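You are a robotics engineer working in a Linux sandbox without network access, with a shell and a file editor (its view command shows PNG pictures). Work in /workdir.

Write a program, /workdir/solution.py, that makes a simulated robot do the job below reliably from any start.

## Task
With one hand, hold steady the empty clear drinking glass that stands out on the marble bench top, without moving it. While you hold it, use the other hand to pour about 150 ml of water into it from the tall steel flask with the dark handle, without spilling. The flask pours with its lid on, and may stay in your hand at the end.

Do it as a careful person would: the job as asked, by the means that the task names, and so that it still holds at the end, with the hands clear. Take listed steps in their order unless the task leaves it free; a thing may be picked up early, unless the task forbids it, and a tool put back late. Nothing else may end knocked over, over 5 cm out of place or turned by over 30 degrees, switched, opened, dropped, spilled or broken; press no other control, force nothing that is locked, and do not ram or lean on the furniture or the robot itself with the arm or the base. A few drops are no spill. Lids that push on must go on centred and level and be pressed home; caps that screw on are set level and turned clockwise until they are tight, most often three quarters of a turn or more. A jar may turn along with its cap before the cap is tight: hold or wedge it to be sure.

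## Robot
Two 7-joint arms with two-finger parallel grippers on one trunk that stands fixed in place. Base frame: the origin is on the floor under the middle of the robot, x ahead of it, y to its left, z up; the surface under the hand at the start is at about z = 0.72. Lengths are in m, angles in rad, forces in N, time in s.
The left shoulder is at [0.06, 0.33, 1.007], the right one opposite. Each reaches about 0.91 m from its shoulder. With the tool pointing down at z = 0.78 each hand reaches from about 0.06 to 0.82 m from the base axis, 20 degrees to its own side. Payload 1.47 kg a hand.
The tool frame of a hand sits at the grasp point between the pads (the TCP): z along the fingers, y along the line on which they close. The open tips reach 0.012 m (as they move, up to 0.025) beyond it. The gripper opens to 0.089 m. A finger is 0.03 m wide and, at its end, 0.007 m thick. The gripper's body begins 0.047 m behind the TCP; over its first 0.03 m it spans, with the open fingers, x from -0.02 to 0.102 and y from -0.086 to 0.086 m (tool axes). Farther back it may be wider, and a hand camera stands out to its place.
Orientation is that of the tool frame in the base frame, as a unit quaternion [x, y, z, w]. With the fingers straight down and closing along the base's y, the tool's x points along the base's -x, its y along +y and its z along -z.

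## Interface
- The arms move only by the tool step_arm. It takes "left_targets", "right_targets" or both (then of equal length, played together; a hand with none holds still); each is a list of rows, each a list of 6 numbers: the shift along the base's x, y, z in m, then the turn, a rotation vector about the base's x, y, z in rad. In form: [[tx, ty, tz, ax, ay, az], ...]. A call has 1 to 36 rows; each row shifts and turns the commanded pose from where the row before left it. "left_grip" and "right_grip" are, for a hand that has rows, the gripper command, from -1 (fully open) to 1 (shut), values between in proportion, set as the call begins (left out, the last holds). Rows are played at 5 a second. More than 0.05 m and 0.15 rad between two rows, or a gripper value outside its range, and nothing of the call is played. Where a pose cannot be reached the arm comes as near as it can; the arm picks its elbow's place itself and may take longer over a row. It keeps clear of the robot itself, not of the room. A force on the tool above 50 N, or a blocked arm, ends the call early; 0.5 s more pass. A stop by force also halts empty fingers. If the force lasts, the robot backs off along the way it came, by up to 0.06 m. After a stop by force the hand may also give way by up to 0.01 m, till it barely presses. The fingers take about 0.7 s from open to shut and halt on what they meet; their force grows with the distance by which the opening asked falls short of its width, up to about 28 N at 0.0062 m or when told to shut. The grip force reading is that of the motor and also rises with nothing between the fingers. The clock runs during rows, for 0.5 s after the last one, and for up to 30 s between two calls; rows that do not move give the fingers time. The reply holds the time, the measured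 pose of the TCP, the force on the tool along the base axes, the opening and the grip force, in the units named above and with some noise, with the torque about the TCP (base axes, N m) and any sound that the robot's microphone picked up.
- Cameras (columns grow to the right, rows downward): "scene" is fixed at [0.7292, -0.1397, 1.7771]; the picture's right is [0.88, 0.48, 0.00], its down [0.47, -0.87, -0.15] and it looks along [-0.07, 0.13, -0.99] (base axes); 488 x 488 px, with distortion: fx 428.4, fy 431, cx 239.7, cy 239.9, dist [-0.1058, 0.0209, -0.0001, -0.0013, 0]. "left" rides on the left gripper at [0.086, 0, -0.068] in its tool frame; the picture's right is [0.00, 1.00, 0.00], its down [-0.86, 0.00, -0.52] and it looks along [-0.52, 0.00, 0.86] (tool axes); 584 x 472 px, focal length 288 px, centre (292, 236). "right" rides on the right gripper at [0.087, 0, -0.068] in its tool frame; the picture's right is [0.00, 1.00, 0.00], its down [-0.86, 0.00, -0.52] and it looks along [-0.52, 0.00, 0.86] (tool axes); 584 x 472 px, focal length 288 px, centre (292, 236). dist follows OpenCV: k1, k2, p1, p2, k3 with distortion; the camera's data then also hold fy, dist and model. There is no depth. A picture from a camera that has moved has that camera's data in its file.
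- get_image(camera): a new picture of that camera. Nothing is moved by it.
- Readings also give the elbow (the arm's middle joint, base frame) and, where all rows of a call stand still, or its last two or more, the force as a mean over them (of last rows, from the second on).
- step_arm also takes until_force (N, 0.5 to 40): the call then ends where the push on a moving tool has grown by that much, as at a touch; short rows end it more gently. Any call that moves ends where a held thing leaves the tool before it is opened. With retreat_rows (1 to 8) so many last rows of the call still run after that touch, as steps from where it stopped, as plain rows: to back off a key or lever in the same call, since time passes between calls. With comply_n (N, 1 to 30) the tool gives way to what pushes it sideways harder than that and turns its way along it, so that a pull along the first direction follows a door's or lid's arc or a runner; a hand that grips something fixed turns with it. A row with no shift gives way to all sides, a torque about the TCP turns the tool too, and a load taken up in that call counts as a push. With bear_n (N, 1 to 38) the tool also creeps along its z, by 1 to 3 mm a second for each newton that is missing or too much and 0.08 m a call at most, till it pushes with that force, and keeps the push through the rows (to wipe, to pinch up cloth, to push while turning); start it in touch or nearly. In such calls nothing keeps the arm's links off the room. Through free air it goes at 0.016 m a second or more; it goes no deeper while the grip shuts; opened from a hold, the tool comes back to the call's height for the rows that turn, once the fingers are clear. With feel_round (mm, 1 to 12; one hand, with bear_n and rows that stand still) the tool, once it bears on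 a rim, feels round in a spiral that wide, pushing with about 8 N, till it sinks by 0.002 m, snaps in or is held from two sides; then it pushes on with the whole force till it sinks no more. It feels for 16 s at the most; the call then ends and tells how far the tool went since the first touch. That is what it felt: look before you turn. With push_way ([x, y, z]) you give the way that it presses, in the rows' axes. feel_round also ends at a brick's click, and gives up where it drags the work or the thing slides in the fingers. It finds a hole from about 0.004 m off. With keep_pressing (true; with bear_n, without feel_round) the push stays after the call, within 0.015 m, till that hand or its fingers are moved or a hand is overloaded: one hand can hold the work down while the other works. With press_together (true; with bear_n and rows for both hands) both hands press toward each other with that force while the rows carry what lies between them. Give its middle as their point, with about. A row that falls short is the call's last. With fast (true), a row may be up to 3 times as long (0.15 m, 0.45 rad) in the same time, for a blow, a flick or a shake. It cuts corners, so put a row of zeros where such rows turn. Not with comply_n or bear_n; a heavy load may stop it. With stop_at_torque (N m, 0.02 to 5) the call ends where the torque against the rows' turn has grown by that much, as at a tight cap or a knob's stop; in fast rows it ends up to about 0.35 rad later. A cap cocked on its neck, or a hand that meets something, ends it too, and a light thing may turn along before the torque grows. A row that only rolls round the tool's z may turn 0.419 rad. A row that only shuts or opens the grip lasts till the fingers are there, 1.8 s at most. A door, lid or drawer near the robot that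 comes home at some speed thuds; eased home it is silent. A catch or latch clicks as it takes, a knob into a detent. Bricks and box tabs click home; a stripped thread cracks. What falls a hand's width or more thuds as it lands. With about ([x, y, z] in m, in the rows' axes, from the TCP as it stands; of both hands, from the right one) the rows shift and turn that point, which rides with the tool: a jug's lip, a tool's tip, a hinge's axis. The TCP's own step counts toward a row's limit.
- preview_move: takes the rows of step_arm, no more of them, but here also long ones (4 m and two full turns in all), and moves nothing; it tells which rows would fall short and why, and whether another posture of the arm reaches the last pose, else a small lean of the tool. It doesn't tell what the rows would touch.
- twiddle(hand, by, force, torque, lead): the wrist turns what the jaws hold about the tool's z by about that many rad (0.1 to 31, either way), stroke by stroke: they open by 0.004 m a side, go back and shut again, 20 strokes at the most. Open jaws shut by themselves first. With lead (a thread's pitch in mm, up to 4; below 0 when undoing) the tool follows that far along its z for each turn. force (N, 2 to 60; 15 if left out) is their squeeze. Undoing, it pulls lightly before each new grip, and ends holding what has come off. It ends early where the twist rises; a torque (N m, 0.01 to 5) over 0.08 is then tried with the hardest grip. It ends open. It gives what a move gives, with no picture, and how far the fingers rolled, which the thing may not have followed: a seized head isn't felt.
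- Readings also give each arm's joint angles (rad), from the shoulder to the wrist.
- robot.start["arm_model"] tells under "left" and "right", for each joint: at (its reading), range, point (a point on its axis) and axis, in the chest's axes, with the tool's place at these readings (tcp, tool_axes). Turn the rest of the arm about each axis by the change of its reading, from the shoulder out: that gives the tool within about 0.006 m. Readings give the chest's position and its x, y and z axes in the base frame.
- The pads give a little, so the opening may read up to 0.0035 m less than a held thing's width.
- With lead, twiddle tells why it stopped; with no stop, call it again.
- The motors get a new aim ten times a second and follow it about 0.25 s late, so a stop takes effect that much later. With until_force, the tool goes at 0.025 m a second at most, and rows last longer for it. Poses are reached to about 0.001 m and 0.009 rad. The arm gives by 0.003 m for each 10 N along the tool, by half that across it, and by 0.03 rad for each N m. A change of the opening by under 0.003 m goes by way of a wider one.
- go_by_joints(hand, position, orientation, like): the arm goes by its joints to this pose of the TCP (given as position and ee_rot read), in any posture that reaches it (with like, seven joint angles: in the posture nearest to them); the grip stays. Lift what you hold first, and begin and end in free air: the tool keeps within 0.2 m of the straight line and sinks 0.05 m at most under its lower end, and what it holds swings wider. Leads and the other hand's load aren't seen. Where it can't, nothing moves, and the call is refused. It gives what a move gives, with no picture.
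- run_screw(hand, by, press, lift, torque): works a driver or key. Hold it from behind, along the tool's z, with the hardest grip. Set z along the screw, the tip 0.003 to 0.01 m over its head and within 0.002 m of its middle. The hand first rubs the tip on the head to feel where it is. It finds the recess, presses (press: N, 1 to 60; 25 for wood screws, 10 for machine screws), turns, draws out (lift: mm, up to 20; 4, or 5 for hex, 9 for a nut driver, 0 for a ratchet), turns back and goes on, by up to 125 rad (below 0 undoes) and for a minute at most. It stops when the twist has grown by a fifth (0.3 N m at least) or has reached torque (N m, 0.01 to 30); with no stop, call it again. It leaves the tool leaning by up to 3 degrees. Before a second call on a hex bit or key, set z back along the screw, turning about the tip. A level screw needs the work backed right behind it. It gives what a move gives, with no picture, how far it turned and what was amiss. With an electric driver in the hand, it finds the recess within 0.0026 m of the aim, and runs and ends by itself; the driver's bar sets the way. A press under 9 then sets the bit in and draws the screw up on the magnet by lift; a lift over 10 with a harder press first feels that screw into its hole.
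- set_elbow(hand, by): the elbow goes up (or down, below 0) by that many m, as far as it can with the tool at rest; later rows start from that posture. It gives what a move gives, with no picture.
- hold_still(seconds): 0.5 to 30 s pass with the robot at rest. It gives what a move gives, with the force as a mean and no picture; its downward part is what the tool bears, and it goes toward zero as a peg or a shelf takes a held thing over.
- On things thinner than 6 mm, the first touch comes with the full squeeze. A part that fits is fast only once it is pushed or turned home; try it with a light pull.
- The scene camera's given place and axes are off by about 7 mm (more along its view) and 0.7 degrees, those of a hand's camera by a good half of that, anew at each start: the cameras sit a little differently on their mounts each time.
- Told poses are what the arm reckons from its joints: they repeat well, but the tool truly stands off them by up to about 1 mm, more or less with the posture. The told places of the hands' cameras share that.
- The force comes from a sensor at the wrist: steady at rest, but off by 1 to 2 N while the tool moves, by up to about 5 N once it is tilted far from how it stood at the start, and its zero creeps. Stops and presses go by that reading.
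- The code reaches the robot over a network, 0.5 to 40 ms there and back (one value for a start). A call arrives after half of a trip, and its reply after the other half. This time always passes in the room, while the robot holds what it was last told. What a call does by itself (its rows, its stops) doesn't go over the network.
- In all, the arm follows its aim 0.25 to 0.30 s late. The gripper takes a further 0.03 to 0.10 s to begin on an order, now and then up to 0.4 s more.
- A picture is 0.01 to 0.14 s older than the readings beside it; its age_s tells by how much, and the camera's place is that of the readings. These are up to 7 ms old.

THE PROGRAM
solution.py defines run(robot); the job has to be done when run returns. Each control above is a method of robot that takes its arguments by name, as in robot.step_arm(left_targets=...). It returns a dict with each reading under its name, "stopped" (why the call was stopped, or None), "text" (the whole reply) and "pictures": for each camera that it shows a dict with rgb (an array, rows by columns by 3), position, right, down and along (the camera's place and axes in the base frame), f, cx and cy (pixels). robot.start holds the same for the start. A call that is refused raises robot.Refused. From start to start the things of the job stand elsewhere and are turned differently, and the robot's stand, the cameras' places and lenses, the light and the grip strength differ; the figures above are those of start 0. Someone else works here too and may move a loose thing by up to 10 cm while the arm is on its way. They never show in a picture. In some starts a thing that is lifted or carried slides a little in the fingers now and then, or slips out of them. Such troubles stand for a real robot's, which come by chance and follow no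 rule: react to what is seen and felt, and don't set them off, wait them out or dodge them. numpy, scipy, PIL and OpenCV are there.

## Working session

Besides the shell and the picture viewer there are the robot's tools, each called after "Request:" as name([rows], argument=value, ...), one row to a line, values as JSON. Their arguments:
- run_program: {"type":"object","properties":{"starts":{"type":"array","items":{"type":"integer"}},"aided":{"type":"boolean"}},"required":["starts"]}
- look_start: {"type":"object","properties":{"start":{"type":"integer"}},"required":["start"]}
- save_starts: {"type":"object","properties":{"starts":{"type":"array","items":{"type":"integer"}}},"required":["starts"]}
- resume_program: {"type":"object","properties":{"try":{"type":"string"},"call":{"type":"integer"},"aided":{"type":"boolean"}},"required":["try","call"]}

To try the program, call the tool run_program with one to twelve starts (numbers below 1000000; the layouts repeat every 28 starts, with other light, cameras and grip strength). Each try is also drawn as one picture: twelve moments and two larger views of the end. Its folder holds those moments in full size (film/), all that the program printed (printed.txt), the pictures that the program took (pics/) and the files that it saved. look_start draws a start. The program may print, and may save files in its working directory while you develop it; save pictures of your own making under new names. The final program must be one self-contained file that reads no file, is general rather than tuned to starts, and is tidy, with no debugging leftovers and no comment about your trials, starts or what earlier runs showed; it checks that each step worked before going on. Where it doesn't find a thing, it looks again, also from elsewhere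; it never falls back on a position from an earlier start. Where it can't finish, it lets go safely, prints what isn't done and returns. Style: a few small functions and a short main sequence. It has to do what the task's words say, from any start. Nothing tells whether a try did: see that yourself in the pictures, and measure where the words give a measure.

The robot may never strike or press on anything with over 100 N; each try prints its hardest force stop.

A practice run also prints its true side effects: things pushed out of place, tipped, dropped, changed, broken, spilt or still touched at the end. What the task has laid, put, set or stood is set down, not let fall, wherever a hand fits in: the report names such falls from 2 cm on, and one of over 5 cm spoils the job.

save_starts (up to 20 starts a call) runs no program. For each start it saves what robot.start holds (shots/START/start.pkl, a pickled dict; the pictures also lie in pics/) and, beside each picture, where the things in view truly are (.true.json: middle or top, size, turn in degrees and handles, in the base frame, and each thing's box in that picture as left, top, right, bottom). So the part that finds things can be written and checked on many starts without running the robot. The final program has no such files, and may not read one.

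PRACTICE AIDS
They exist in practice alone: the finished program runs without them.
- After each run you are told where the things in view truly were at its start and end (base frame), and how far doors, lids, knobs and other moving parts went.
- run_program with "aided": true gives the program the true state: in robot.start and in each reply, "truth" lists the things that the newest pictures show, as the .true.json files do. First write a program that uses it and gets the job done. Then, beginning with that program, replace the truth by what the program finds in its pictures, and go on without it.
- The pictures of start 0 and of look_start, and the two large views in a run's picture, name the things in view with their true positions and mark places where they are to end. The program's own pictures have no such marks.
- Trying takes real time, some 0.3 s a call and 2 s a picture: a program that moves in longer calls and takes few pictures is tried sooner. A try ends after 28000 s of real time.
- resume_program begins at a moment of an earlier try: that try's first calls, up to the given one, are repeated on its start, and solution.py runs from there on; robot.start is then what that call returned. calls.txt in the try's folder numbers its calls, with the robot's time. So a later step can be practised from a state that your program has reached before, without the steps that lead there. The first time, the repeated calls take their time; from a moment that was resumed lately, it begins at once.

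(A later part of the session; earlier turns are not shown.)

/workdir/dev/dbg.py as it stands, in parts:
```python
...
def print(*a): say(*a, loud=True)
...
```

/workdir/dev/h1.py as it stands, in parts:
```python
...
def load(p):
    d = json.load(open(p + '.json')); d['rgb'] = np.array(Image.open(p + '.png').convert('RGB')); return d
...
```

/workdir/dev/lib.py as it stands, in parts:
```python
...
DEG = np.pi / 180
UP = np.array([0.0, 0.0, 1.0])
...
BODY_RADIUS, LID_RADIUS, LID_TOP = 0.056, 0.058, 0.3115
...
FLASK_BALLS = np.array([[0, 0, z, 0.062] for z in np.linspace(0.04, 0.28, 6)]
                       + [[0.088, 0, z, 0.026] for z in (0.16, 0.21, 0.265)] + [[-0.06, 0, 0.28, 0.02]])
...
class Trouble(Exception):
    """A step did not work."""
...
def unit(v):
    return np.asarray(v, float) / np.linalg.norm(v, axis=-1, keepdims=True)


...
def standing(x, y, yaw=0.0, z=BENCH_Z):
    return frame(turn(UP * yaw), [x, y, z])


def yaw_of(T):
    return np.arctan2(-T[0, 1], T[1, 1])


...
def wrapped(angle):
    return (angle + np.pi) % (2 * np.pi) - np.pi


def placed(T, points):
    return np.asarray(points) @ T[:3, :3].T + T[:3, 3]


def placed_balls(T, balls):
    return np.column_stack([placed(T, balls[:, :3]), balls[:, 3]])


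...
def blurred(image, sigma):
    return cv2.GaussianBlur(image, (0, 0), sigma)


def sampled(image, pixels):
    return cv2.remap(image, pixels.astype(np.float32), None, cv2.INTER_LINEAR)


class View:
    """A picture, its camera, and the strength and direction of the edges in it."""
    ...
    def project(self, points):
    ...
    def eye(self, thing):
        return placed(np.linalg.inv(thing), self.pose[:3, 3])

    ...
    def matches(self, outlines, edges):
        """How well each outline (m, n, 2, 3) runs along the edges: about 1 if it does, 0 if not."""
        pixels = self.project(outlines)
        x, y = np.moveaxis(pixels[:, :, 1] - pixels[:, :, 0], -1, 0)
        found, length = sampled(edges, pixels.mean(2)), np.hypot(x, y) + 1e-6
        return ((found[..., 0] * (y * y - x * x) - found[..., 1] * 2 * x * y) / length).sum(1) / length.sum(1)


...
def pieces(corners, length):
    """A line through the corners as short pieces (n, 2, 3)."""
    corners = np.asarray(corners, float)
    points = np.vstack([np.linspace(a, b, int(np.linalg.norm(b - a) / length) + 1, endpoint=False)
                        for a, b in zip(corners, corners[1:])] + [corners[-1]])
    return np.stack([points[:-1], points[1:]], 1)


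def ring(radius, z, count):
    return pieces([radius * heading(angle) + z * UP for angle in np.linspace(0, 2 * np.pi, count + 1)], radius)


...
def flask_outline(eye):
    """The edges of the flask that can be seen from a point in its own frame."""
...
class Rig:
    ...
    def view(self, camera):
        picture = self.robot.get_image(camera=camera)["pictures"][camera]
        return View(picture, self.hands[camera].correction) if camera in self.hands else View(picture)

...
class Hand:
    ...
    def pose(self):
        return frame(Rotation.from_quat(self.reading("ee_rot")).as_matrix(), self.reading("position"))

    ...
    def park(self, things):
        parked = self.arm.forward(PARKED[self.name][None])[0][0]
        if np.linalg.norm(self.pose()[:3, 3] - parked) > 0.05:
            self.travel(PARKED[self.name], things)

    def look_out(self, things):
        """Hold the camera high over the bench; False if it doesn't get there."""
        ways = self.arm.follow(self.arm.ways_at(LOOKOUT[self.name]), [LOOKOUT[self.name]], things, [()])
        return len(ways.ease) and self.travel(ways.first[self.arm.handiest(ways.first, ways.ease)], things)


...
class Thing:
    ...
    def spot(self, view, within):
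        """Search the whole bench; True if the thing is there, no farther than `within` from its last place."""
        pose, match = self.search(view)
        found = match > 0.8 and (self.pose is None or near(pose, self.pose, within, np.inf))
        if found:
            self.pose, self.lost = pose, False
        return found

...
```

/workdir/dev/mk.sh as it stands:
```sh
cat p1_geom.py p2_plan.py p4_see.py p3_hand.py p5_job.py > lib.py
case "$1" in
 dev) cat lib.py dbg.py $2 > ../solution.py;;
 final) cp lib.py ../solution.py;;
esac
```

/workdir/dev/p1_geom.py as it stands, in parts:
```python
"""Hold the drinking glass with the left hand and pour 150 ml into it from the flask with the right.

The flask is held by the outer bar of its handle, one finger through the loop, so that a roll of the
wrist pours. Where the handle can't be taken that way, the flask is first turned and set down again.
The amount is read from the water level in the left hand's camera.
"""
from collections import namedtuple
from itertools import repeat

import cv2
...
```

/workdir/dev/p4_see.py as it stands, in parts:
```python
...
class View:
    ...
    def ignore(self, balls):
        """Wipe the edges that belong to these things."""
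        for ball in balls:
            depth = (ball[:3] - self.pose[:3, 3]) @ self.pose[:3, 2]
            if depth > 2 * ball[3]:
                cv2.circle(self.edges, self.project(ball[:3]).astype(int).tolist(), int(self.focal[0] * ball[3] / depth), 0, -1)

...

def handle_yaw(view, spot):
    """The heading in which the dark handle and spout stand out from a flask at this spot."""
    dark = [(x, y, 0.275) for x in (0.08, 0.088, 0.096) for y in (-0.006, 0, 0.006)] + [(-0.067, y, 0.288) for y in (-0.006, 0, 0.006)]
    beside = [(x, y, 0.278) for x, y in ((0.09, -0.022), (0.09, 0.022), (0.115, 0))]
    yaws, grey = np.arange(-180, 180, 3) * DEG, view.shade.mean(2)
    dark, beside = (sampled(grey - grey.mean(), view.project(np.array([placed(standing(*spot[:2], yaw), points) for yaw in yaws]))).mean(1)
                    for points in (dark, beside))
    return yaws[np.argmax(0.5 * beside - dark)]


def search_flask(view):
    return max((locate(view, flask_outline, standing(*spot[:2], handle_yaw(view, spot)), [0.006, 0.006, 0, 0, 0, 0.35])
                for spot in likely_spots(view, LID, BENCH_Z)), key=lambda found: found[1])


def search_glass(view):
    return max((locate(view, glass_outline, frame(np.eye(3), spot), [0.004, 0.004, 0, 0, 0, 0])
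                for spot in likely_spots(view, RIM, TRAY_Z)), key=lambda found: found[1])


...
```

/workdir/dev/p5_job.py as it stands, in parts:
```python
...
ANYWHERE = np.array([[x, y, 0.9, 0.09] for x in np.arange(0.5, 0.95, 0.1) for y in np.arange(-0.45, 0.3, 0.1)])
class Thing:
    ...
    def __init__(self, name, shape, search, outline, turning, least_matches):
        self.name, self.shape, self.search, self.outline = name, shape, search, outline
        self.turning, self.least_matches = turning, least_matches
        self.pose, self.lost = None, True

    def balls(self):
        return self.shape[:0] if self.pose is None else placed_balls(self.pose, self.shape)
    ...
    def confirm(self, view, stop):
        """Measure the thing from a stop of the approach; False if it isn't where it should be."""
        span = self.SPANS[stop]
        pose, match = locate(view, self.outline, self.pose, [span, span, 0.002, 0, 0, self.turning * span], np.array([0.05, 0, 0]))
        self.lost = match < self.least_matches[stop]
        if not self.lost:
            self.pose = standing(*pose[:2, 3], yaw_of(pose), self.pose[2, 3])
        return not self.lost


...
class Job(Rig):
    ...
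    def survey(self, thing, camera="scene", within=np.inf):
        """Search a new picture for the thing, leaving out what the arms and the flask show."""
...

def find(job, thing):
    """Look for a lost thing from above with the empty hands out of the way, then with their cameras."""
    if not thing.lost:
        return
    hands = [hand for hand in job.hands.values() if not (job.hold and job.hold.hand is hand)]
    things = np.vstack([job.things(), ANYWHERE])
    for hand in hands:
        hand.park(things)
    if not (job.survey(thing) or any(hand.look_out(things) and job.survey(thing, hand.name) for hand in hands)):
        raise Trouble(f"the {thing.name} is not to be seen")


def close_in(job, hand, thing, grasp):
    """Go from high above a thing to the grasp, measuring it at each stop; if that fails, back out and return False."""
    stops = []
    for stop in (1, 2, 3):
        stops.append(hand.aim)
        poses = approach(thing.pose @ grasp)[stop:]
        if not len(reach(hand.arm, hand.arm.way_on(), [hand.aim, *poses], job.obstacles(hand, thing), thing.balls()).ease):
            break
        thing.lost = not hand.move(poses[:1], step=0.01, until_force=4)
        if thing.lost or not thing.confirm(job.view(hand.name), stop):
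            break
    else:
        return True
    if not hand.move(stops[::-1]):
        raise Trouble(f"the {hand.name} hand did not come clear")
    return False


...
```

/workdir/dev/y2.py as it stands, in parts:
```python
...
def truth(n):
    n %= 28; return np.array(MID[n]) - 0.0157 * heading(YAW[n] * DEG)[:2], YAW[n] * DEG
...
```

```bash
cd /workdir/dev; export OMP_NUM_THREADS=1 OPENBLAS_NUM_THREADS=1
cat > y3.py <<'E'
from y2 import *
def in_sight(points, eye):
    x, y, z = np.moveaxis(points[:, None] + unit(eye - points[:, None]) * np.arange(0.004, 0.17, 0.003)[:, None], -1, 0)
    return ~((np.hypot(x, y) < BODY_RADIUS - 0.001) & (z < LID_TOP - 0.001)).any(1)
LOOP = pieces([(0.068, 0, 0.275), (0.098, 0, 0.271), (0.101, 0, 0.155), (0.068, 0, 0.155)], 0.008)[:, 0]
DARK = np.array([p + (0, y, 0) for p in [*LOOP, np.array([-0.067, 0, 0.288])] for y in (-0.006, 0, 0.006)])
yaws = np.arange(-180, 180, 3) * DEG
out = []
for n, cam, f, c, spots in pickle.load(open('yaw.pkl', 'rb')):
    v = View(load(f), c); spot = spots[0]; grey = v.shade.mean(2)
    poses = [standing(*spot[:2], yaw) for yaw in yaws]
    vis = np.array([in_sight(DARK, v.eye(p)) for p in poses])
    px = v.project(np.array([placed(p, DARK) for p in poses]))
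    band = v.project(placed(poses[0], ring(LID_RADIUS, 0.265, 36)[:, 0]))
    depth = (spot + 0.27 * UP - v.pose[:3, 3]) @ v.pose[:3, 2]
    k = int(v.focal[0] * 0.035 / depth) | 1
    hat = cv2.morphologyEx(grey, cv2.MORPH_BLACKHAT, cv2.getStructuringElement(cv2.MORPH_ELLIPSE, (k, k)))
    g = sampled(grey, px); t = np.abs(wrapped(yaws - truth(n)[1])).argmin()
    hs = []
    edges = blurred(v.edges, 1.2)
    for p in poses:
        o = flask_outline(v.eye(p)); o = o[o[:, 0, 0] > 0.0595]
        L = np.linalg.norm(np.diff(v.project(placed(p, o)), axis=1), axis=2).sum() if len(o) else 0
        hs.append((v.matches(placed(p, o)[None], edges)[0] if len(o) else 0, L * depth / v.focal[0]))
    out.append(dict(n=n, cam=cam, vis=vis, g=g, hat=sampled(hat, px), mean=grey.mean(), t=t, hs=np.array(hs), col=np.dstack([sampled(v.shade[..., i], px) for i in range(3)]), cmean=v.shade.mean((0,1))))
    if n < 28 and cam != 'scene' or n < 6: print(n, cam, 'mean', round(grey.mean(), 2), 'handle', np.percentile(g[t][vis[t]], [10, 50, 90]).round(2).tolist(), 'vis', vis[t].sum(), 'hs', np.round(hs[t], 2).tolist())
pickle.dump(out, open('yaw2.pkl', 'wb'))
E
time python3 y3.py | awk 'NR%2==0'
```

```text
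0 left mean 4.27 handle [3.27, 3.76, 3.96] vis 75 hs [0.9, 0.37]
1 scene mean 4.39 handle [3.69, 3.84, 3.89] vis 75 hs [0.76, 0.13]
1 right mean 4.27 handle [2.7, 4.52, 4.85] vis 13 hs [-0.2, 0.03]
10 right mean 4.25 handle [2.8, 3.79, 4.03] vis 74 hs [0.7, 0.17]
11 right mean 4.1 handle [3.62, 3.88, 4.13] vis 72 hs [1.02, 0.26]
2 left mean 4.18 handle [3.62, 3.71, 3.83] vis 75 hs [0.93, 0.4]
3 scene mean 4.37 handle [3.37, 3.58, 3.64] vis 69 hs [0.85, 0.11]
3 right mean 4.06 handle [2.79, 3.57, 3.67] vis 74 hs [0.9, 0.29]
4 left mean 4.1 handle [3.53, 3.78, 3.97] vis 73 hs [1.08, 0.4]
5 scene mean 4.45 handle [3.14, 3.58, 3.76] vis 56 hs [0.43, 0.12]
5 right mean 4.26 handle [3.3, 3.86, 5.08] vis 29 hs [0.79, 0.09]
6 right mean 4.15 handle [3.74, 3.96, 4.15] vis 75 hs [0.92, 0.29]
7 right mean 4.26 handle [3.13, 3.78, 3.97] vis 75 hs [1.07, 0.3]
8 right mean 4.16 handle [3.76, 3.98, 4.43] vis 72 hs [0.64, 0.27]
9 right mean 4.19 handle [2.79, 3.51, 3.96] vis 71 hs [0.78, 0.22]
12 right mean 4.35 handle [3.24, 3.87, 4.34] vis 42 hs [0.37, 0.13]
13 right mean 4.14 handle [3.57, 3.78, 4.07] vis 73 hs [1.17, 0.28]
14 right mean 4.27 handle [3.06, 3.98, 5.07] vis 63 hs [0.78, 0.12]
15 right mean 4.27 handle [3.24, 3.76, 4.03] vis 75 hs [0.87, 0.26]
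16 right mean 4.23 handle [2.8, 4.16, 4.74] vis 22 hs [0.09, 0.1]
17 right mean 4.18 handle [3.12, 3.71, 3.98] vis 75 hs [0.97, 0.32]
18 right mean 4.32 handle [3.77, 3.98, 4.24] vis 72 hs [0.66, 0.2]
19 right mean 4.12 handle [3.23, 3.72, 4.03] vis 75 hs [1.14, 0.28]
20 right mean 4.13 handle [3.52, 3.66, 3.86] vis 75 hs [1.05, 0.36]
21 right mean 4.11 handle [2.85, 3.6, 3.79] vis 72 hs [0.31, 0.22]
22 right mean 4.15 handle [3.72, 3.9, 4.09] vis 72 hs [1.21, 0.21]
23 right mean 4.29 handle [3.76, 3.98, 4.22] vis 72 hs [0.71, 0.29]
24 right mean 4.17 handle [2.92, 3.74, 3.87] vis 74 hs [0.75, 0.28]
25 right mean 4.13 handle [3.58, 3.79, 4.05] vis 73 hs [0.59, 0.27]
26 right mean 4.18 handle [2.83, 3.68, 3.79] vis 72 hs [0.87, 0.21]
27 right mean 4.21 handle [3.72, 3.82, 3.96] vis 75 hs [0.79, 0.31]
real	1m9.655s
user	1m5.818s
sys	0m0.314s
```

```bash
cd /workdir/dev; export OMP_NUM_THREADS=1 OPENBLAS_NUM_THREADS=1
cat > y4.py <<'E'
import pickle, numpy as np
D = pickle.load(open('yaw2.pkl', 'rb'))
def test(name, fn, show=False):
    bad = {}
    for d in D:
        e = (np.argmax(fn(d)) - d['t'] + 60) % 120 - 60
        if abs(e) > 5: bad.setdefault(d['cam'], []).append((d['n'], int(e * 3)))
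    print(name, {k: len(v) for k, v in bad.items()}, bad if show else '')
for p in (0, 0.5, 1):
    for b in (0, 0.2, 0.4):
        test(f'hs p{p} b{b}', lambda d: (d['hs'][:, 0] - b) * d['hs'][:, 1] ** p)
for off in (0, 0.15, 0.3):
    for lo, hi in ((-1, 1), (-0.5, 0.2), (-0.3, 0.1)):
        test(f'dark {off} {lo} {hi}', lambda d: (d['vis'] * (d['mean'] - off - d['g']).clip(lo, hi)).sum(1))
for b in (0, 0.1, 0.2):
    for hi in (0.3, 0.6, 2):
        test(f'hat {b} {hi}', lambda d: (d['vis'] * (d['hat'].clip(0, hi) - b)).sum(1))
for w in (0.5, 1, 2, 4):
  for off in (0, 0.15):
    test(f'mix {w} {off}', lambda d: d['hs'][:, 0] * d['hs'][:, 1] ** 0.5 + w * (d['vis'] * (d['mean'] - off - d['g']).clip(-0.5, 0.2)).mean(1), True)
E
python3 y4.py
```

```text
hs p0 b0 {'right': 1, 'left': 11} 
hs p0 b0.2 {'right': 1, 'left': 11} 
hs p0 b0.4 {'right': 1, 'left': 11} 
hs p0.5 b0 {'right': 1, 'left': 4} 
hs p0.5 b0.2 {'right': 1, 'left': 4} 
hs p0.5 b0.4 {'right': 1, 'left': 4} 
hs p1 b0 {'right': 2, 'left': 6} 
hs p1 b0.2 {'right': 1, 'left': 4} 
hs p1 b0.4 {'right': 1, 'left': 4} 
dark 0 -1 1 {'right': 1, 'left': 6} 
dark 0 -0.5 0.2 {'right': 1, 'left': 2, 'scene': 1} 
dark 0 -0.3 0.1 {'right': 1, 'left': 2, 'scene': 3} 
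dark 0.15 -1 1 {'right': 1, 'left': 5} 
dark 0.15 -0.5 0.2 {'right': 1, 'left': 2} 
dark 0.15 -0.3 0.1 {'right': 2, 'left': 3} 
dark 0.3 -1 1 {'left': 4, 'right': 2, 'scene': 1} 
dark 0.3 -0.5 0.2 {'right': 7, 'left': 3} 
dark 0.3 -0.3 0.1 {'right': 8, 'left': 3} 
hat 0 0.3 {'right': 3, 'left': 8} 
hat 0 0.6 {'right': 2, 'left': 8} 
hat 0 2 {'right': 2, 'left': 8, 'scene': 2} 
hat 0.1 0.3 {'right': 2, 'left': 7} 
hat 0.1 0.6 {'right': 2, 'left': 7} 
hat 0.1 2 {'left': 6, 'scene': 2, 'right': 1} 
hat 0.2 0.3 {'left': 4} 
hat 0.2 0.6 {'left': 3} 
hat 0.2 2 {'left': 5, 'scene': 2} 
mix 0.5 0 {'right': 1, 'left': 4} {'right': [(1, -54)], 'left': [(3, -21), (15, 36), (24, -18), (26, -27)]}
mix 0.5 0.15 {'right': 1, 'left': 4} {'right': [(1, -54)], 'left': [(3, -21), (15, 36), (24, -18), (26, -27)]}
mix 1 0 {'right': 1, 'left': 4} {'right': [(1, -171)], 'left': [(3, -21), (15, 36), (24, -18), (26, -27)]}
mix 1 0.15 {'right': 1, 'left': 4} {'right': [(1, -54)], 'left': [(3, -21), (15, 36), (24, -18), (26, -27)]}
mix 2 0 {'left': 4} {'left': [(3, -21), (15, 36), (24, -18), (26, -27)]}
mix 2 0.15 {'left': 4} {'left': [(3, -21), (15, 36), (24, -18), (26, -27)]}
mix 4 0 {'left': 4} {'left': [(3, -21), (15, 36), (24, -18), (26, -27)]}
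mix 4 0.15 {'left': 4} {'left': [(3, -21), (15, 36), (24, -18), (26, -27)]}
```

```bash
cd /workdir/dev; export OMP_NUM_THREADS=1 OPENBLAS_NUM_THREADS=1
cat > y5.py <<'E'
import pickle, numpy as np
D = pickle.load(open('yaw2.pkl', 'rb'))
def margins(name, fn):
    for cam in ('scene', 'right', 'left'):
        ms, es = [], []
        for d in D:
            if d['cam'] != cam: continue
            s = fn(d); e = (np.arange(120) - d['t'] + 60) % 120 - 60
            ms.append((s[np.abs(e) <= 5].max() - s[np.abs(e) > 8].max()) / (s.max() - np.median(s))); es.append(abs(e[s.argmax()]) * 3)
        print(name, cam, np.sort(ms)[:6].round(2), 'errs', np.sort(es)[-5:])
dark = lambda d, off=0.15, lo=-0.5, hi=0.2: (d['vis'] * (d['mean'] - off - d['g']).clip(lo, hi)).mean(1)
hs = lambda d: d['hs'][:, 0] * d['hs'][:, 1] ** 0.5
hat = lambda d: (d['vis'] * (d['hat'].clip(0, 0.6) - 0.2)).mean(1)
margins('dark', dark)
margins('dark.4', lambda d: dark(d, 0.15, -0.6, 0.4))
margins('hs', hs)
margins('hat', hat)
margins('hat+dark', lambda d: hat(d) + dark(d))
margins('mix2', lambda d: hs(d) + 2 * dark(d))
margins('mix1', lambda d: hs(d) + 1 * dark(d))
E
python3 y5.py
```

```text
dark scene [0.09 0.17 0.31 0.34 0.37 0.39] errs [3 3 3 6 6]
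dark right [-0.11  0.01  0.07  0.08  0.11  0.11] errs [  3   3   6   6 162]
dark left [0. 0. 0. 0. 0. 0.] errs [ 9 15 15 18 24]
dark.4 scene [0.16 0.31 0.32 0.4  0.44 0.5 ] errs [3 3 3 3 6]
dark.4 right [-0.2   0.05  0.11  0.11  0.16  0.22] errs [  3   3   6   6 162]
dark.4 left [-0.09  0.    0.    0.    0.01  0.01] errs [ 9 12 15 15 36]
hs scene [0.4  0.46 0.48 0.56 0.56 0.57] errs [3 3 3 3 3]
hs right [-1.13  0.32  0.46  0.55  0.55  0.56] errs [ 3  3  3  9 54]
hs left [-1.18 -1.07 -1.04 -0.27  0.07  0.1 ] errs [15 18 21 27 36]
hat scene [0.05 0.09 0.1  0.32 0.44 0.49] errs [3 6 6 6 9]
hat right [0.22 0.23 0.32 0.34 0.36 0.45] errs [ 6  6  6  9 12]
hat left [-0.51 -0.46 -0.19  0.01  0.02  0.07] errs [15 15 27 36 39]
hat+dark scene [0.34 0.37 0.37 0.38 0.47 0.48] errs [3 3 3 6 6]
hat+dark right [0.08 0.11 0.26 0.28 0.3  0.37] errs [6 6 6 9 9]
hat+dark left [-0.16 -0.04 -0.02  0.    0.01  0.03] errs [ 12  15  21  39 177]
mix2 scene [0.33 0.42 0.52 0.52 0.58 0.59] errs [3 3 3 3 3]
mix2 right [0.14 0.15 0.25 0.25 0.29 0.36] errs [3 3 3 3 9]
mix2 left [-0.4  -0.4  -0.16 -0.11  0.03  0.03] errs [15 18 21 27 36]
mix1 scene [0.44 0.56 0.6  0.63 0.64 0.66] errs [3 3 3 3 3]
mix1 right [-0.05  0.28  0.31  0.32  0.37  0.41] errs [ 3  3  3  9 54]
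mix1 left [-0.61 -0.6  -0.34 -0.16  0.04  0.04] errs [15 18 21 27 36]
```

```bash
cd /workdir/dev; export OMP_NUM_THREADS=1 OPENBLAS_NUM_THREADS=1; mkdir -p v027; cp p?_*.py v027/
python3 - <<'E'
s = open('p4_see.py').read()
a, b = s.index('def handle_yaw'), s.index('def search_flask')
s = s[:a] + '''def handle_yaw(view, spot):
    """The heading in which the handle of a flask at this spot shows most clearly."""
    edges = blurred(view.edges, 1.2)

    def evidence(yaw):
        flask = standing(*spot[:2], yaw)
        outline = flask_outline(view.eye(flask))
        handle = placed(flask, outline[outline[:, 0, 0] > LID_RADIUS + 0.001])
        return len(handle) and view.matches(handle[None], edges)[0] * len(handle) ** 0.5

    return max(np.arange(-180, 180, 4) * DEG, key=evidence)


''' + s[b:]
open('p4_see.py', 'w').write(s)
s = open('p5_job.py').read()
s = s.replace('''        self.pose, self.lost = None, True

    def balls''', '''        self.pose, self.lost, self.misses = None, True, 0

    def balls''')
s = s.replace('''        self.lost = match < self.least_matches[stop]
        if not self.lost:
''', '''        self.lost = match < self.least_matches[stop]
        if self.lost:
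            self.misses += 1
        else:
''')
a, b = s.index('def find('), s.index('def close_in')
s = s[:a] + '''def find(job, thing):
    """Look for a lost thing from above, then with the empty hands; after two misses another camera goes first."""
    if not thing.lost:
        return
    hands = [hand for hand in (job.right, job.left) if not (job.hold and job.hold.hand is hand)]
    things = np.vstack([job.things(), ANYWHERE])
    for camera in np.roll(["scene", *(hand.name for hand in hands)], -(thing.misses // 2)).tolist():
        for hand in hands:
            hand.park(things)
        if (camera == "scene" or job.hands[camera].look_out(things)) and job.survey(thing, camera):
            return
    raise Trouble(f"the {thing.name} is not to be seen")


''' + s[b:]
open('p5_job.py', 'w').write(s)
E
sh mk.sh
cat > y6.py <<'E'
from y2 import *
import time
k = int(sys.argv[1]); res = {}
for n, cam, f, c, spots in pickle.load(open('yaw.pkl', 'rb'))[k::2]:
    xy, yaw = truth(n); v = View(load(f), c); t = time.time()
    pose, m = search_flask(v); t = time.time() - t
    d, e = np.linalg.norm(pose[:2, 3] - xy), wrapped(yaw_of(pose) - yaw) / DEG
    res.setdefault(cam, []).append((d * 1000, abs(e), m, t))
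    if d > 0.025 or abs(e) > 8 or m < 0.9: print(n, cam, f'off {d*1000:.0f} yaw err {e:.0f} m {m:.2f}')
    if n < 28 and cam != 'scene':
        v.ignore(placed_balls(pose, FLASK_BALLS)); g, m = search_glass(v)
        G = json.load(open(f'../shots/{n}/pics/000_scene.true.json'))
        print('   glass', n, cam, g[:2, 3].round(3).tolist(), f'{m:.2f}') if m < 0.9 else None
for cam, r in res.items(): print(cam, len(r), 'median', np.median(r, 0).round(2).tolist(), 'max', np.max(r, 0).round(2).tolist(), 'min', np.min(r, 0).round(2).tolist())
E
python3 y6.py 0 > o0.txt & python3 y6.py 1 > o1.txt; wait; cat o0.txt o1.txt
```

```text
   glass 2 right [0.783, 0.135] 0.78
3 left off 9 yaw err -21 m 1.25
   glass 6 right [0.581, -0.458] 0.38
7 left off 8 yaw err -12 m 1.50
12 right off 2 yaw err -10 m 1.25
   glass 12 right [0.568, -0.439] 0.38
   glass 13 left [0.736, -0.042] 0.86
15 left off 3 yaw err 35 m 1.29
   glass 16 right [0.684, 0.042] 0.89
17 left off 2 yaw err -8 m 1.24
   glass 18 right [0.575, 0.086] 0.84
21 left off 5 yaw err 46 m 1.36
   glass 24 right [0.675, 0.038] 0.90
25 left off 2 yaw err 136 m 1.35
   glass 26 right [0.568, -0.435] 0.29
scene 17 median [6.65, 0.75, 1.4, 5.77] max [13.99, 1.82, 1.61, 11.62] min [2.01, 0.13, 1.24, 3.97]
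right 14 median [3.13, 0.88, 1.19, 5.7] max [5.85, 10.13, 1.33, 8.71] min [1.21, 0.06, 1.1, 4.33]
left 14 median [3.85, 3.24, 1.24, 6.03] max [9.26, 136.36, 1.5, 9.15] min [1.73, 0.52, 1.08, 3.88]
1 right off 5 yaw err -54 m 1.03
   glass 11 right [0.709, 0.086] 0.89
   glass 2 left [0.788, 0.129] 0.89
   glass 3 right [0.687, 0.015] 0.88
   glass 7 right [0.745, 0.081] 0.84
   glass 12 left [0.72, 0.079] 0.89
   glass 15 right [0.388, 0.021] 0.30
   glass 17 right [0.792, 0.082] 0.90
24 left off 9 yaw err -18 m 1.22
26 left off 8 yaw err -26 m 1.46
left 14 median [4.73, 0.48, 1.22, 5.95] max [9.05, 25.53, 1.46, 8.67] min [1.55, 0.04, 1.01, 4.65]
scene 16 median [6.67, 0.5, 1.46, 5.39] max [15.69, 2.32, 1.77, 10.13] min [2.02, 0.13, 1.15, 4.7]
right 14 median [3.33, 0.93, 1.27, 6.12] max [7.33, 54.43, 1.38, 9.21] min [0.98, 0.1, 1.03, 4.14]
```

```bash
cd /workdir/dev; python3 - <<'E'
s = open('p1_geom.py').read()
a = s.index('from collections')
s = '''"""Hold the drinking glass with the left hand and pour 150 ml into it from the flask with the right.

Flask and glass are found by their outlines and measured again as a hand closes in. The flask is held
by the outer bar of its handle, one finger through the loop, so that a roll of the wrist pours. Where
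the handle can't be taken that way, or slides in the fingers, the flask is stood anew and taken again.
The amount is read from the water level in the left hand's camera and checked by the flask's weight.
At the end the flask is stood on the bench and both hands draw back.
"""
''' + s[a:]
open('p1_geom.py', 'w').write(s)
E
sh mk.sh dev fake.py
```

```text
(no output)
```

Request:
run_program(starts=[81,88,90,85,87,96])

```text
start 81: the program ran to its end; ended at 353 s after 163 calls; force stops 0; side effects: flask is still touched; picture: runs/028_start81/film.png
truly, at the start (base frame, m): drinking glass middle [0.686, 0.057, 0.79], turned -90.0 degrees; steel flask middle [0.624, -0.198, 0.866], turned 137.0 degrees; flask lid middle [0.635, -0.208, 1.012], turned 137.0 degrees
truly, at the end (base frame, m): drinking glass middle [0.686, 0.057, 0.79], turned -90.0 degrees; steel flask middle [0.723, -0.445, 0.942], turned 177.0 degrees; flask lid middle [0.804, -0.448, 1.065], turned 177.0 degrees
truly, parts that move: right dressing table drawer slides from 0 (shut) to 280 (open) mm: 0 at the start, 0 to 0 on the way, 0 at the end
[5] FAKE flask [-0.015  0.085  0.   ]
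[19] confirm flask 0 False (0.620,-0.119,0.720,y138,t0.0) m0.28
[24] FAKE blind scene flask
[28] survey right flask True (0.632,-0.211,0.720,y138,t0.0)
[149] spot glass False (0.687,0.062,0.724,y-0,t0.0)
[149] FAKE glass [0.096 0.006 0.   ]
[184] confirm glass 1 False (0.783,0.068,0.724,y-0,t0.0) m0.37
[188] backed out glass True
[192] FAKE blind scene glass
[196] survey left glass True (0.688,0.054,0.724,y-0,t0.0)
[282] Trouble: FAKE slip at 60.
[352] Trouble: the glass could not be held.
[352] Trouble: there is no place for the flask, which stays in the hand.
[352] Trouble: there is no place for the flask, which stays in the hand.
[352] Trouble: there is no place for the flask, which stays in the hand.
[352] Not done: only about 54 of the 150 ml are poured.
[352] Not done: the hands are not both free and clear.
worst miss 4; plans: Shiftr0.62 Shiftr0.47 Fetchr0.64 Fetchr0.45

start 88: the program ran to its end; ended at 448 s after 258 calls; force stops 0; side effects: none; picture: runs/028_start88/film.png
truly, at the start (base frame, m): drinking glass middle [0.511, 0.081, 0.79], turned -90.0 degrees; steel flask middle [0.663, -0.286, 0.866], turned -177.0 degrees; flask lid middle [0.679, -0.285, 1.012], turned -177.0 degrees
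truly, at the end (base frame, m): drinking glass middle [0.511, 0.081, 0.79], turned -90.0 degrees; steel flask middle [0.644, -0.37, 0.866], turned 173.0 degrees; flask lid middle [0.66, -0.372, 1.012], turned 173.0 degrees; white tray middle [0.522, 0.088, 0.729], turned -90.0 degrees
[6] FAKE flask [ 0.09  -0.038  0.   ]
[6] Trouble: the flask's handle or the glass is out of reach.
[6] FAKE blind scene flask
[18] survey right flask True (0.676,-0.289,0.720,y-176,t0.0)
[124] FAKE glass [0.014 0.071 0.   ]
[150] confirm glass 1 False (0.538,0.152,0.724,y-0,t0.0) m0.26
[153] backed out glass True
[219] slide 20.1 m1.18 w 0.0099
[240] Trouble: FAKE slip at 71.
[448] Poured about 142 ml.
worst miss 3; plans: Shiftr0.75 Fetchr0.56 Fetchr0.75

start 90: the program ran to its end; ended at 596 s after 339 calls; force stops 0; side effects: none; picture: runs/028_start90/film.png
truly, at the start (base frame, m): drinking glass middle [0.643, 0.081, 0.79], turned -90.0 degrees; steel flask middle [0.628, -0.168, 0.866], turned 114.0 degrees; flask lid middle [0.634, -0.182, 1.012], turned 114.0 degrees
truly, at the end (base frame, m): drinking glass middle [0.644, 0.082, 0.79], turned -90.0 degrees; steel flask middle [0.407, -0.432, 0.866], turned 133.0 degrees; flask lid middle [0.418, -0.443, 1.012], turned 133.0 degrees; white tray middle [0.654, 0.088, 0.729], turned -90.0 degrees
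truly, parts that move: right dressing table drawer slides from 0 (shut) to 280 (open) mm: 0 at the start, 0 to 0 on the way, 0 at the end
[5] FAKE flask [0.014 0.094 0.   ]
[19] confirm flask 0 False (0.647,-0.085,0.720,y113,t0.0) m0.20
[27] FAKE blind scene flask
[31] survey right flask True (0.633,-0.184,0.720,y114,t0.0)
[124] FAKE glass [-0.025  0.091  0.   ]
[148] confirm glass 1 False (0.623,0.174,0.724,y-0,t0.0) m0.31
[151] backed out glass True
[155] FAKE blind scene glass
[158] survey left glass True (0.647,0.078,0.724,y-0,t0.0)
[208] slide 21.3 m1.07 w 0.0101
[220] slide 25.5 m1.02 w 0.0101
[230] Trouble: the flask has slipped in the fingers.
[236] slide 19.6 m1.23 w 0.0101
[293] FAKE blind scene glass
[300] slide 16.3 m1.11 w 0.0101
[350] slide 21.9 m1.16 w 0.0101
[385] Trouble: FAKE slip at 66.
[406] slide 26.0 m1.22 w 0.0101
[596] Poured about 149 ml.
worst miss 4; plans: Shiftr0.70 Shiftr0.61 Fetchr0.71 Fetchr0.56 Fetchr0.57

start 85: the program ran to its end; ended at 438 s after 251 calls; force stops 0; side effects: none; picture: runs/028_start85/film.png
truly, at the start (base frame, m): drinking glass middle [0.736, 0.045, 0.79], turned -90.0 degrees; steel flask middle [0.63, -0.183, 0.866], turned 31.0 degrees; flask lid middle [0.617, -0.191, 1.012], turned 31.0 degrees
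truly, at the end (base frame, m): drinking glass middle [0.736, 0.044, 0.79], turned -90.0 degrees; steel flask middle [0.513, -0.197, 0.866], turned -16.0 degrees; flask lid middle [0.498, -0.192, 1.012], turned -16.0 degrees; white tray middle [0.747, 0.052, 0.729], turned -90.0 degrees
[6] FAKE flask [0.044 0.031 0.   ]
[106] FAKE glass [ 0.015 -0.072  0.   ]
[132] confirm glass 1 False (0.746,-0.030,0.724,y-0,t0.0) m0.39
[136] backed out glass True
[142] FAKE blind scene glass
[146] survey left glass True (0.740,0.043,0.724,y-0,t0.0)
[228] Trouble: FAKE slip at 76.
[250] slide 21.8 m1.12 w 0.0099
[438] Poured about 158 ml.
worst miss 4; plans: Shiftl0.72 Fetchr0.70 Fetchr0.69

start 87: the program ran to its end; ended at 393 s after 238 calls; force stops 0; side effects: none; picture: runs/028_start87/film.png
truly, at the start (base frame, m): drinking glass middle [0.686, 0.015, 0.79], turned -90.0 degrees; steel flask middle [0.689, -0.267, 0.866], turned -64.0 degrees; flask lid middle [0.682, -0.253, 1.012], turned -64.0 degrees
truly, at the end (base frame, m): drinking glass middle [0.686, 0.015, 0.79], turned -90.0 degrees; steel flask middle [0.69, -0.259, 0.866], turned -68.0 degrees; flask lid middle [0.685, -0.244, 1.012], turned -68.0 degrees; white tray middle [0.697, 0.022, 0.729], turned -90.0 degrees
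[5] FAKE flask [0.06  0.012 0.   ]
[20] confirm flask 0 False (0.751,-0.252,0.720,y-65,t0.0) m0.78
[27] FAKE blind scene flask
[31] survey right flask True (0.690,-0.259,0.720,y-63,t0.0)
[75] FAKE glass [ 0.077 -0.024  0.   ]
[95] confirm glass 1 False (0.776,-0.024,0.724,y-0,t0.0) m0.50
[98] backed out glass True
[103] FAKE blind scene glass
[107] survey left glass True (0.692,0.014,0.724,y-0,t0.0)
[154] slide 18.9 m0.93 w 0.01
[199] Trouble: FAKE slip at 83.
[204] slide 23.5 m0.95 w 0.01
[393] Poured about 145 ml.
worst miss 3; plans: Fetchr0.74 Fetchr0.90 Fetchr0.74

start 96: the program ran to its end; ended at 95 s after 35 calls; force stops 0; side effects: flask is still touched; picture: runs/028_start96/film.png
truly, at the start (base frame, m): drinking glass middle [0.719, 0.081, 0.79], turned -90.0 degrees; steel flask middle [0.833, -0.154, 0.866], turned 55.0 degrees
truly, at the end (base frame, m): drinking glass middle [0.719, 0.081, 0.79], turned -90.0 degrees; steel flask middle [0.782, -0.215, 0.88], turned 52.0 degrees; flask lid middle [0.733, -0.285, 1.0], turned 52.0 degrees; white tray middle [0.73, 0.088, 0.729], turned -90.0 degrees
[5] FAKE flask [-0.045  0.047  0.   ]
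[93] !! step_arm stopped in row 24 (left hand): the arm was blocked; the commanded pose is now the measured []
[95] !! step_arm  ["left joints allow a turn about the tool's z of: [2.793, -3.142]"]
[95] Trouble: the flask was held up on its way.
[95] Trouble: there is no place for the flask, which stays in the hand.
[95] Trouble: there is no place for the flask, which stays in the hand.
[95] Trouble: there is no place for the flask, which stays in the hand.
[95] Not done: only about 0 of the 150 ml are poured.
[95] Not done: the hands are not both free and clear.
```

```bash
cd /workdir/runs; cut -c1-260 028_start96/verbose.txt; echo; tail -42 028_start81/verbose.txt | cut -c1-220
```

```text
[0] corr [array([ 2.56 , -1.082, 12.292]), array([-1.002,  1.831,  0.616])]
[3] travel right True off 0.01
[5] travel left True off 0.01
[5] spot flask True (0.834,-0.173,0.720,y54,t0.0)
[5] survey scene flask True (0.834,-0.173,0.720,y54,t0.0)
[5] FAKE flask [-0.045  0.047  0.   ]
[5] spot glass True (0.732,0.074,0.724,y-0,t0.0)
[5] survey scene glass True (0.732,0.074,0.724,y-0,t0.0)
[5] plan Shift left 0.81 (0.500,-0.120,0.720,y-15,t0.0) sweep -69 1s
[20] travel left True off 0.05
[20] confirm flask 0 True (0.823,-0.168,0.720,y62,t0.0) m1.16
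[20]   on None
[20]   holds up False None was Shift left 0.81 (0.500,-0.120,0.720,y-15,t0.0) sweep -69
[20] plan Shift right 0.68 (0.420,-0.360,0.720,y-15,t0.0) sweep -77 5s
[31] travel left True off 0.02
[38] elbow right off 0.15 -> 0.03 goal [-1.76 -1.01  1.89  1.31 -0.77  0.71  1.75] was [-1.8  -0.94  2.01  1.29 -0.92  0.76  1.82] elbows [[0.164, -0.099, 1.163], [0.158, -0.089, 1.152], [0.158, -0.088, 1.149]] tool moved [ 0.  0. -0.]
[38] travel right True off 0.03
[38] confirm flask 0 True (0.823,-0.166,0.720,y54,t0.0) m0.92
[38]   on None
[38]   holds up False None was Shift right 0.68 (0.420,-0.360,0.720,y-15,t0.0) sweep -77
[38] plan Shift left 0.20 (0.500,-0.200,0.720,y-15,t0.0) sweep -69 8s
[52] travel right True off 0.00
[57] travel left True off 0.05
[57] confirm flask 0 True (0.823,-0.170,0.720,y55,t0.0) m1.33
[57]   on None
[57]   holds up False None was Shift left 0.20 (0.500,-0.200,0.720,y-15,t0.0) sweep -69
[57] plan Shift left 0.20 (0.500,-0.120,0.720,y-15,t0.0) sweep -70 5s
[66] elbow left off 0.52 -> 0.01 goal [ 1.29  1.53 -1.94  1.6   2.57  1.12 -0.99] was [ 1.35  1.02 -1.5   1.52  2.25  0.78 -1.35] elbows [[0.166, 0.096, 1.158], [0.189, 0.063, 1.039], [0.189, 0.063, 1.037]] tool moved [-0.  1.  1.]
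[66] travel left True off 0.01
[66] confirm flask 0 True (0.823,-0.168,0.720,y55,t0.0) m1.33
[66]   on Shift left 0.20 (0.500,-0.120,0.720,y-15,t0.0) sweep -70
[66]   holds up True Shift left 0.20 (0.500,-0.120,0.720,y-15,t0.0) sweep -70 was Shift left 0.20 (0.500,-0.120,0.720,y-15,t0.0) sweep -70
[69] open_to left 0.034 0.034 0.1 [ 0.   0.1 -0.5]
[73]    move left True miss [-0.  0.  0.] [-0.2 -0.1 -0. ] q [ 1.36  1.65 -1.81  1.7   2.72  1.05 -1.1 ] stop 4:0.33 agil 0.135
[73] confirm flask 1 True (0.824,-0.169,0.720,y56,t0.0) m1.46
[80]    move left True miss [ 1. -0. -0.] [-0.1  0.1 -0.1] q [ 1.2   1.63 -1.64  1.33  2.78  0.8  -1.22] stop 4:0.27 agil 0.106
[80] confirm flask 2 True (0.824,-0.169,0.720,y55,t0.0) m1.33
[84]    move left True miss [ 0. -0.  1.] [ 0.  -0.2 -0. ] q [ 0.65  1.71 -2.02  0.38  2.83  0.42 -0.82] stop 4:0.23 agil 0.002
[84] confirm flask 3 True (0.825,-0.171,0.720,y55,t0.0) m0.85
[87] open_to left 0 0.0101 28.0 [-1.3  2.5 -0.4]
[93] !! step_arm stopped in row 24 (left hand): the arm was blocked; the commanded pose is now the measured []
[93]    move left False miss [  2.  -2. -60.] [3.1 2.6 0. ] q [ 0.64  1.6  -2.38  0.1   2.11  0.35 -0.25] stop 3:0.15 agil 0.026
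[93] slide -1.2 m1.03 w 0.0101
[95] !! step_arm  ["left joints allow a turn about the tool's z of: [2.793, -3.142]"]
[95]    move left False miss [312. -76. -61.] [-0.1 -2.  68. ] q [ 0.57  1.54 -2.39 -0.05  2.08  0.29 -0.22] stop 3:0.00 agil 0.038 left hand out of reach, approached as far as the arm can: row 2 (row 2: joint 4 at its end (1 is at the shoulder); short by 0.01
[95] Trouble: the flask was held up on its way.
[95] Trouble: there is no place for the flask, which stays in the hand.
[95] Trouble: there is no place for the flask, which stays in the hand.
[95] Trouble: there is no place for the flask, which stays in the hand.
[95] Not done: only about 0 of the 150 ml are poured.
[95] Not done: the hands are not both free and clear.

[282]    move right True miss [-1.  1.  1.] [-0.5  0.4  0. ] q [ 1.53 -0.22 -1.1   2.53 -2.37  1.16  1.81] stop 3:0.63 agil 0.078
[282] Trouble: FAKE slip at 60.
[283] open_to left 0.089 0.0888 0.0 [ 0.2 -0.7  0.5]
[288]    move left True miss [ 0.  1. -1.] [ 0.1  0.1 -0.1] q [ 1.4  -0.48 -0.84  2.27 -1.64  0.46 -1.69] stop 3:0.89 agil 0.074
[288] slide 17.8 m1.14 w 0.01
[295]    move right True miss [-0.  2. -0.] [-0.1  0.1  0.6] q [ 0.82  0.93 -0.88  1.43 -0.9   1.4   1.52] stop 1:1.13 agil 0.093
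[296] grams 1166
[300] !! step_arm stopped in row 17 (right hand): the force on the tool changed by as much as was asked; the []
[300]    move right False miss [-0.  1. 39.] [ 0.  -0.1  0.1] q [ 0.79  1.02 -0.84  1.42 -0.86  1.39  1.6 ] stop 1:1.03 agil 0.093
[301]    move right True miss [ 0. -0.  2.] [ 0.  -0.   0.1] q [ 0.79  1.02 -0.84  1.42 -0.86  1.39  1.6 ] stop 1:1.03 agil 0.093
[303] grams 201
[303] lowered (0.666,-0.439,0.741,y-180,t27.9) grams 201
[303] slide 17.7 m1.08 w 0.01
[307]    move right True miss [ 0. -1.  4.] [-0.1 -0.3 -0. ] q [ 1.08  0.89 -0.93  1.93 -0.87  1.29  2.33] stop 6:0.72 agil 0.119
[310] open_to right 0.034 0.0336 0.0 [-0.1  1.   0.1]
[314]    move right True miss [-1. -0. -1.] [ 0.1  0.1 -0.1] q [ 1.3   0.67 -1.    1.58 -0.92  1.74  1.92] stop 6:1.13 agil 0.102
[314] stood Shift right 0.40 (0.660,-0.440,0.720,y-180,t0.0) sweep -75
[314] plan Fetch right 0.45 way 90 1s
[319] travel left True off 0.01
[323] elbow right off 0.29 -> 0.04 goal [ 1.47  1.44 -1.76  1.64 -0.11  1.37  1.39] was [ 1.48  1.17 -1.57  1.62 -0.4   1.44  1.59] elbows [[0.136, -0.066, 1.121], [0.141, -0.049, 1.064], [0.141, -0.048, 1.055]] tool mov
[323] travel right True off 0.04
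[323] confirm flask 0 True (0.662,-0.441,0.720,y179,t0.0) m1.01
[323]   on Fetch right 0.22 way 90
[323]   holds up True Fetch right 0.22 way 90 was Fetch right 0.45 way 90
[326] open_to right 0.034 0.0336 0.1 [0.  0.8 0.4]
[333]    move right True miss [0. 0. 1.] [-0.1 -0.2  0.1] q [ 1.46  1.58 -1.5   1.66  0.    1.39  1.64] stop 1:0.48 agil 0.107
[333] confirm flask 1 True (0.662,-0.442,0.720,y179,t0.0) m1.16
[339]    move right True miss [ 1. -0.  0.] [-0.1 -0.2  0.1] q [ 1.44  1.66 -1.42  1.8   0.07  1.21  1.72] stop 1:0.40 agil 0.113
[339] confirm flask 2 True (0.662,-0.443,0.720,y179,t0.0) m1.28
[343]    move right True miss [ 1. -1.  1.] [-0.  -0.2  0.3] q [ 1.38  1.66 -1.41  1.95  0.07  1.    1.71] stop 1:0.40 agil 0.120
[343] confirm flask 3 True (0.661,-0.445,0.720,y177,t0.0) m1.07
[346] open_to right 0 0.01 27.6 [1.5 1.  0.4]
[352]    move right True miss [ 0. -0.  1.] [ 0.2 -0.1  0.1] q [ 1.01  1.45 -1.49  1.44 -0.15  1.19  1.15] stop 1:0.61 agil 0.090
[352] slide 4.3 m1.12 w 0.01
[352] spot glass True (0.687,0.063,0.724,y-0,t0.0)
[352] survey scene glass True (0.687,0.063,0.724,y-0,t0.0)
[352] Trouble: the glass could not be held.
[352] Trouble: there is no place for the flask, which stays in the hand.
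[352] Trouble: there is no place for the flask, which stays in the hand.
[352] Trouble: there is no place for the flask, which stays in the hand.
[352] Not done: only about 54 of the 150 ml are poured.
[352] Not done: the hands are not both free and clear.
```

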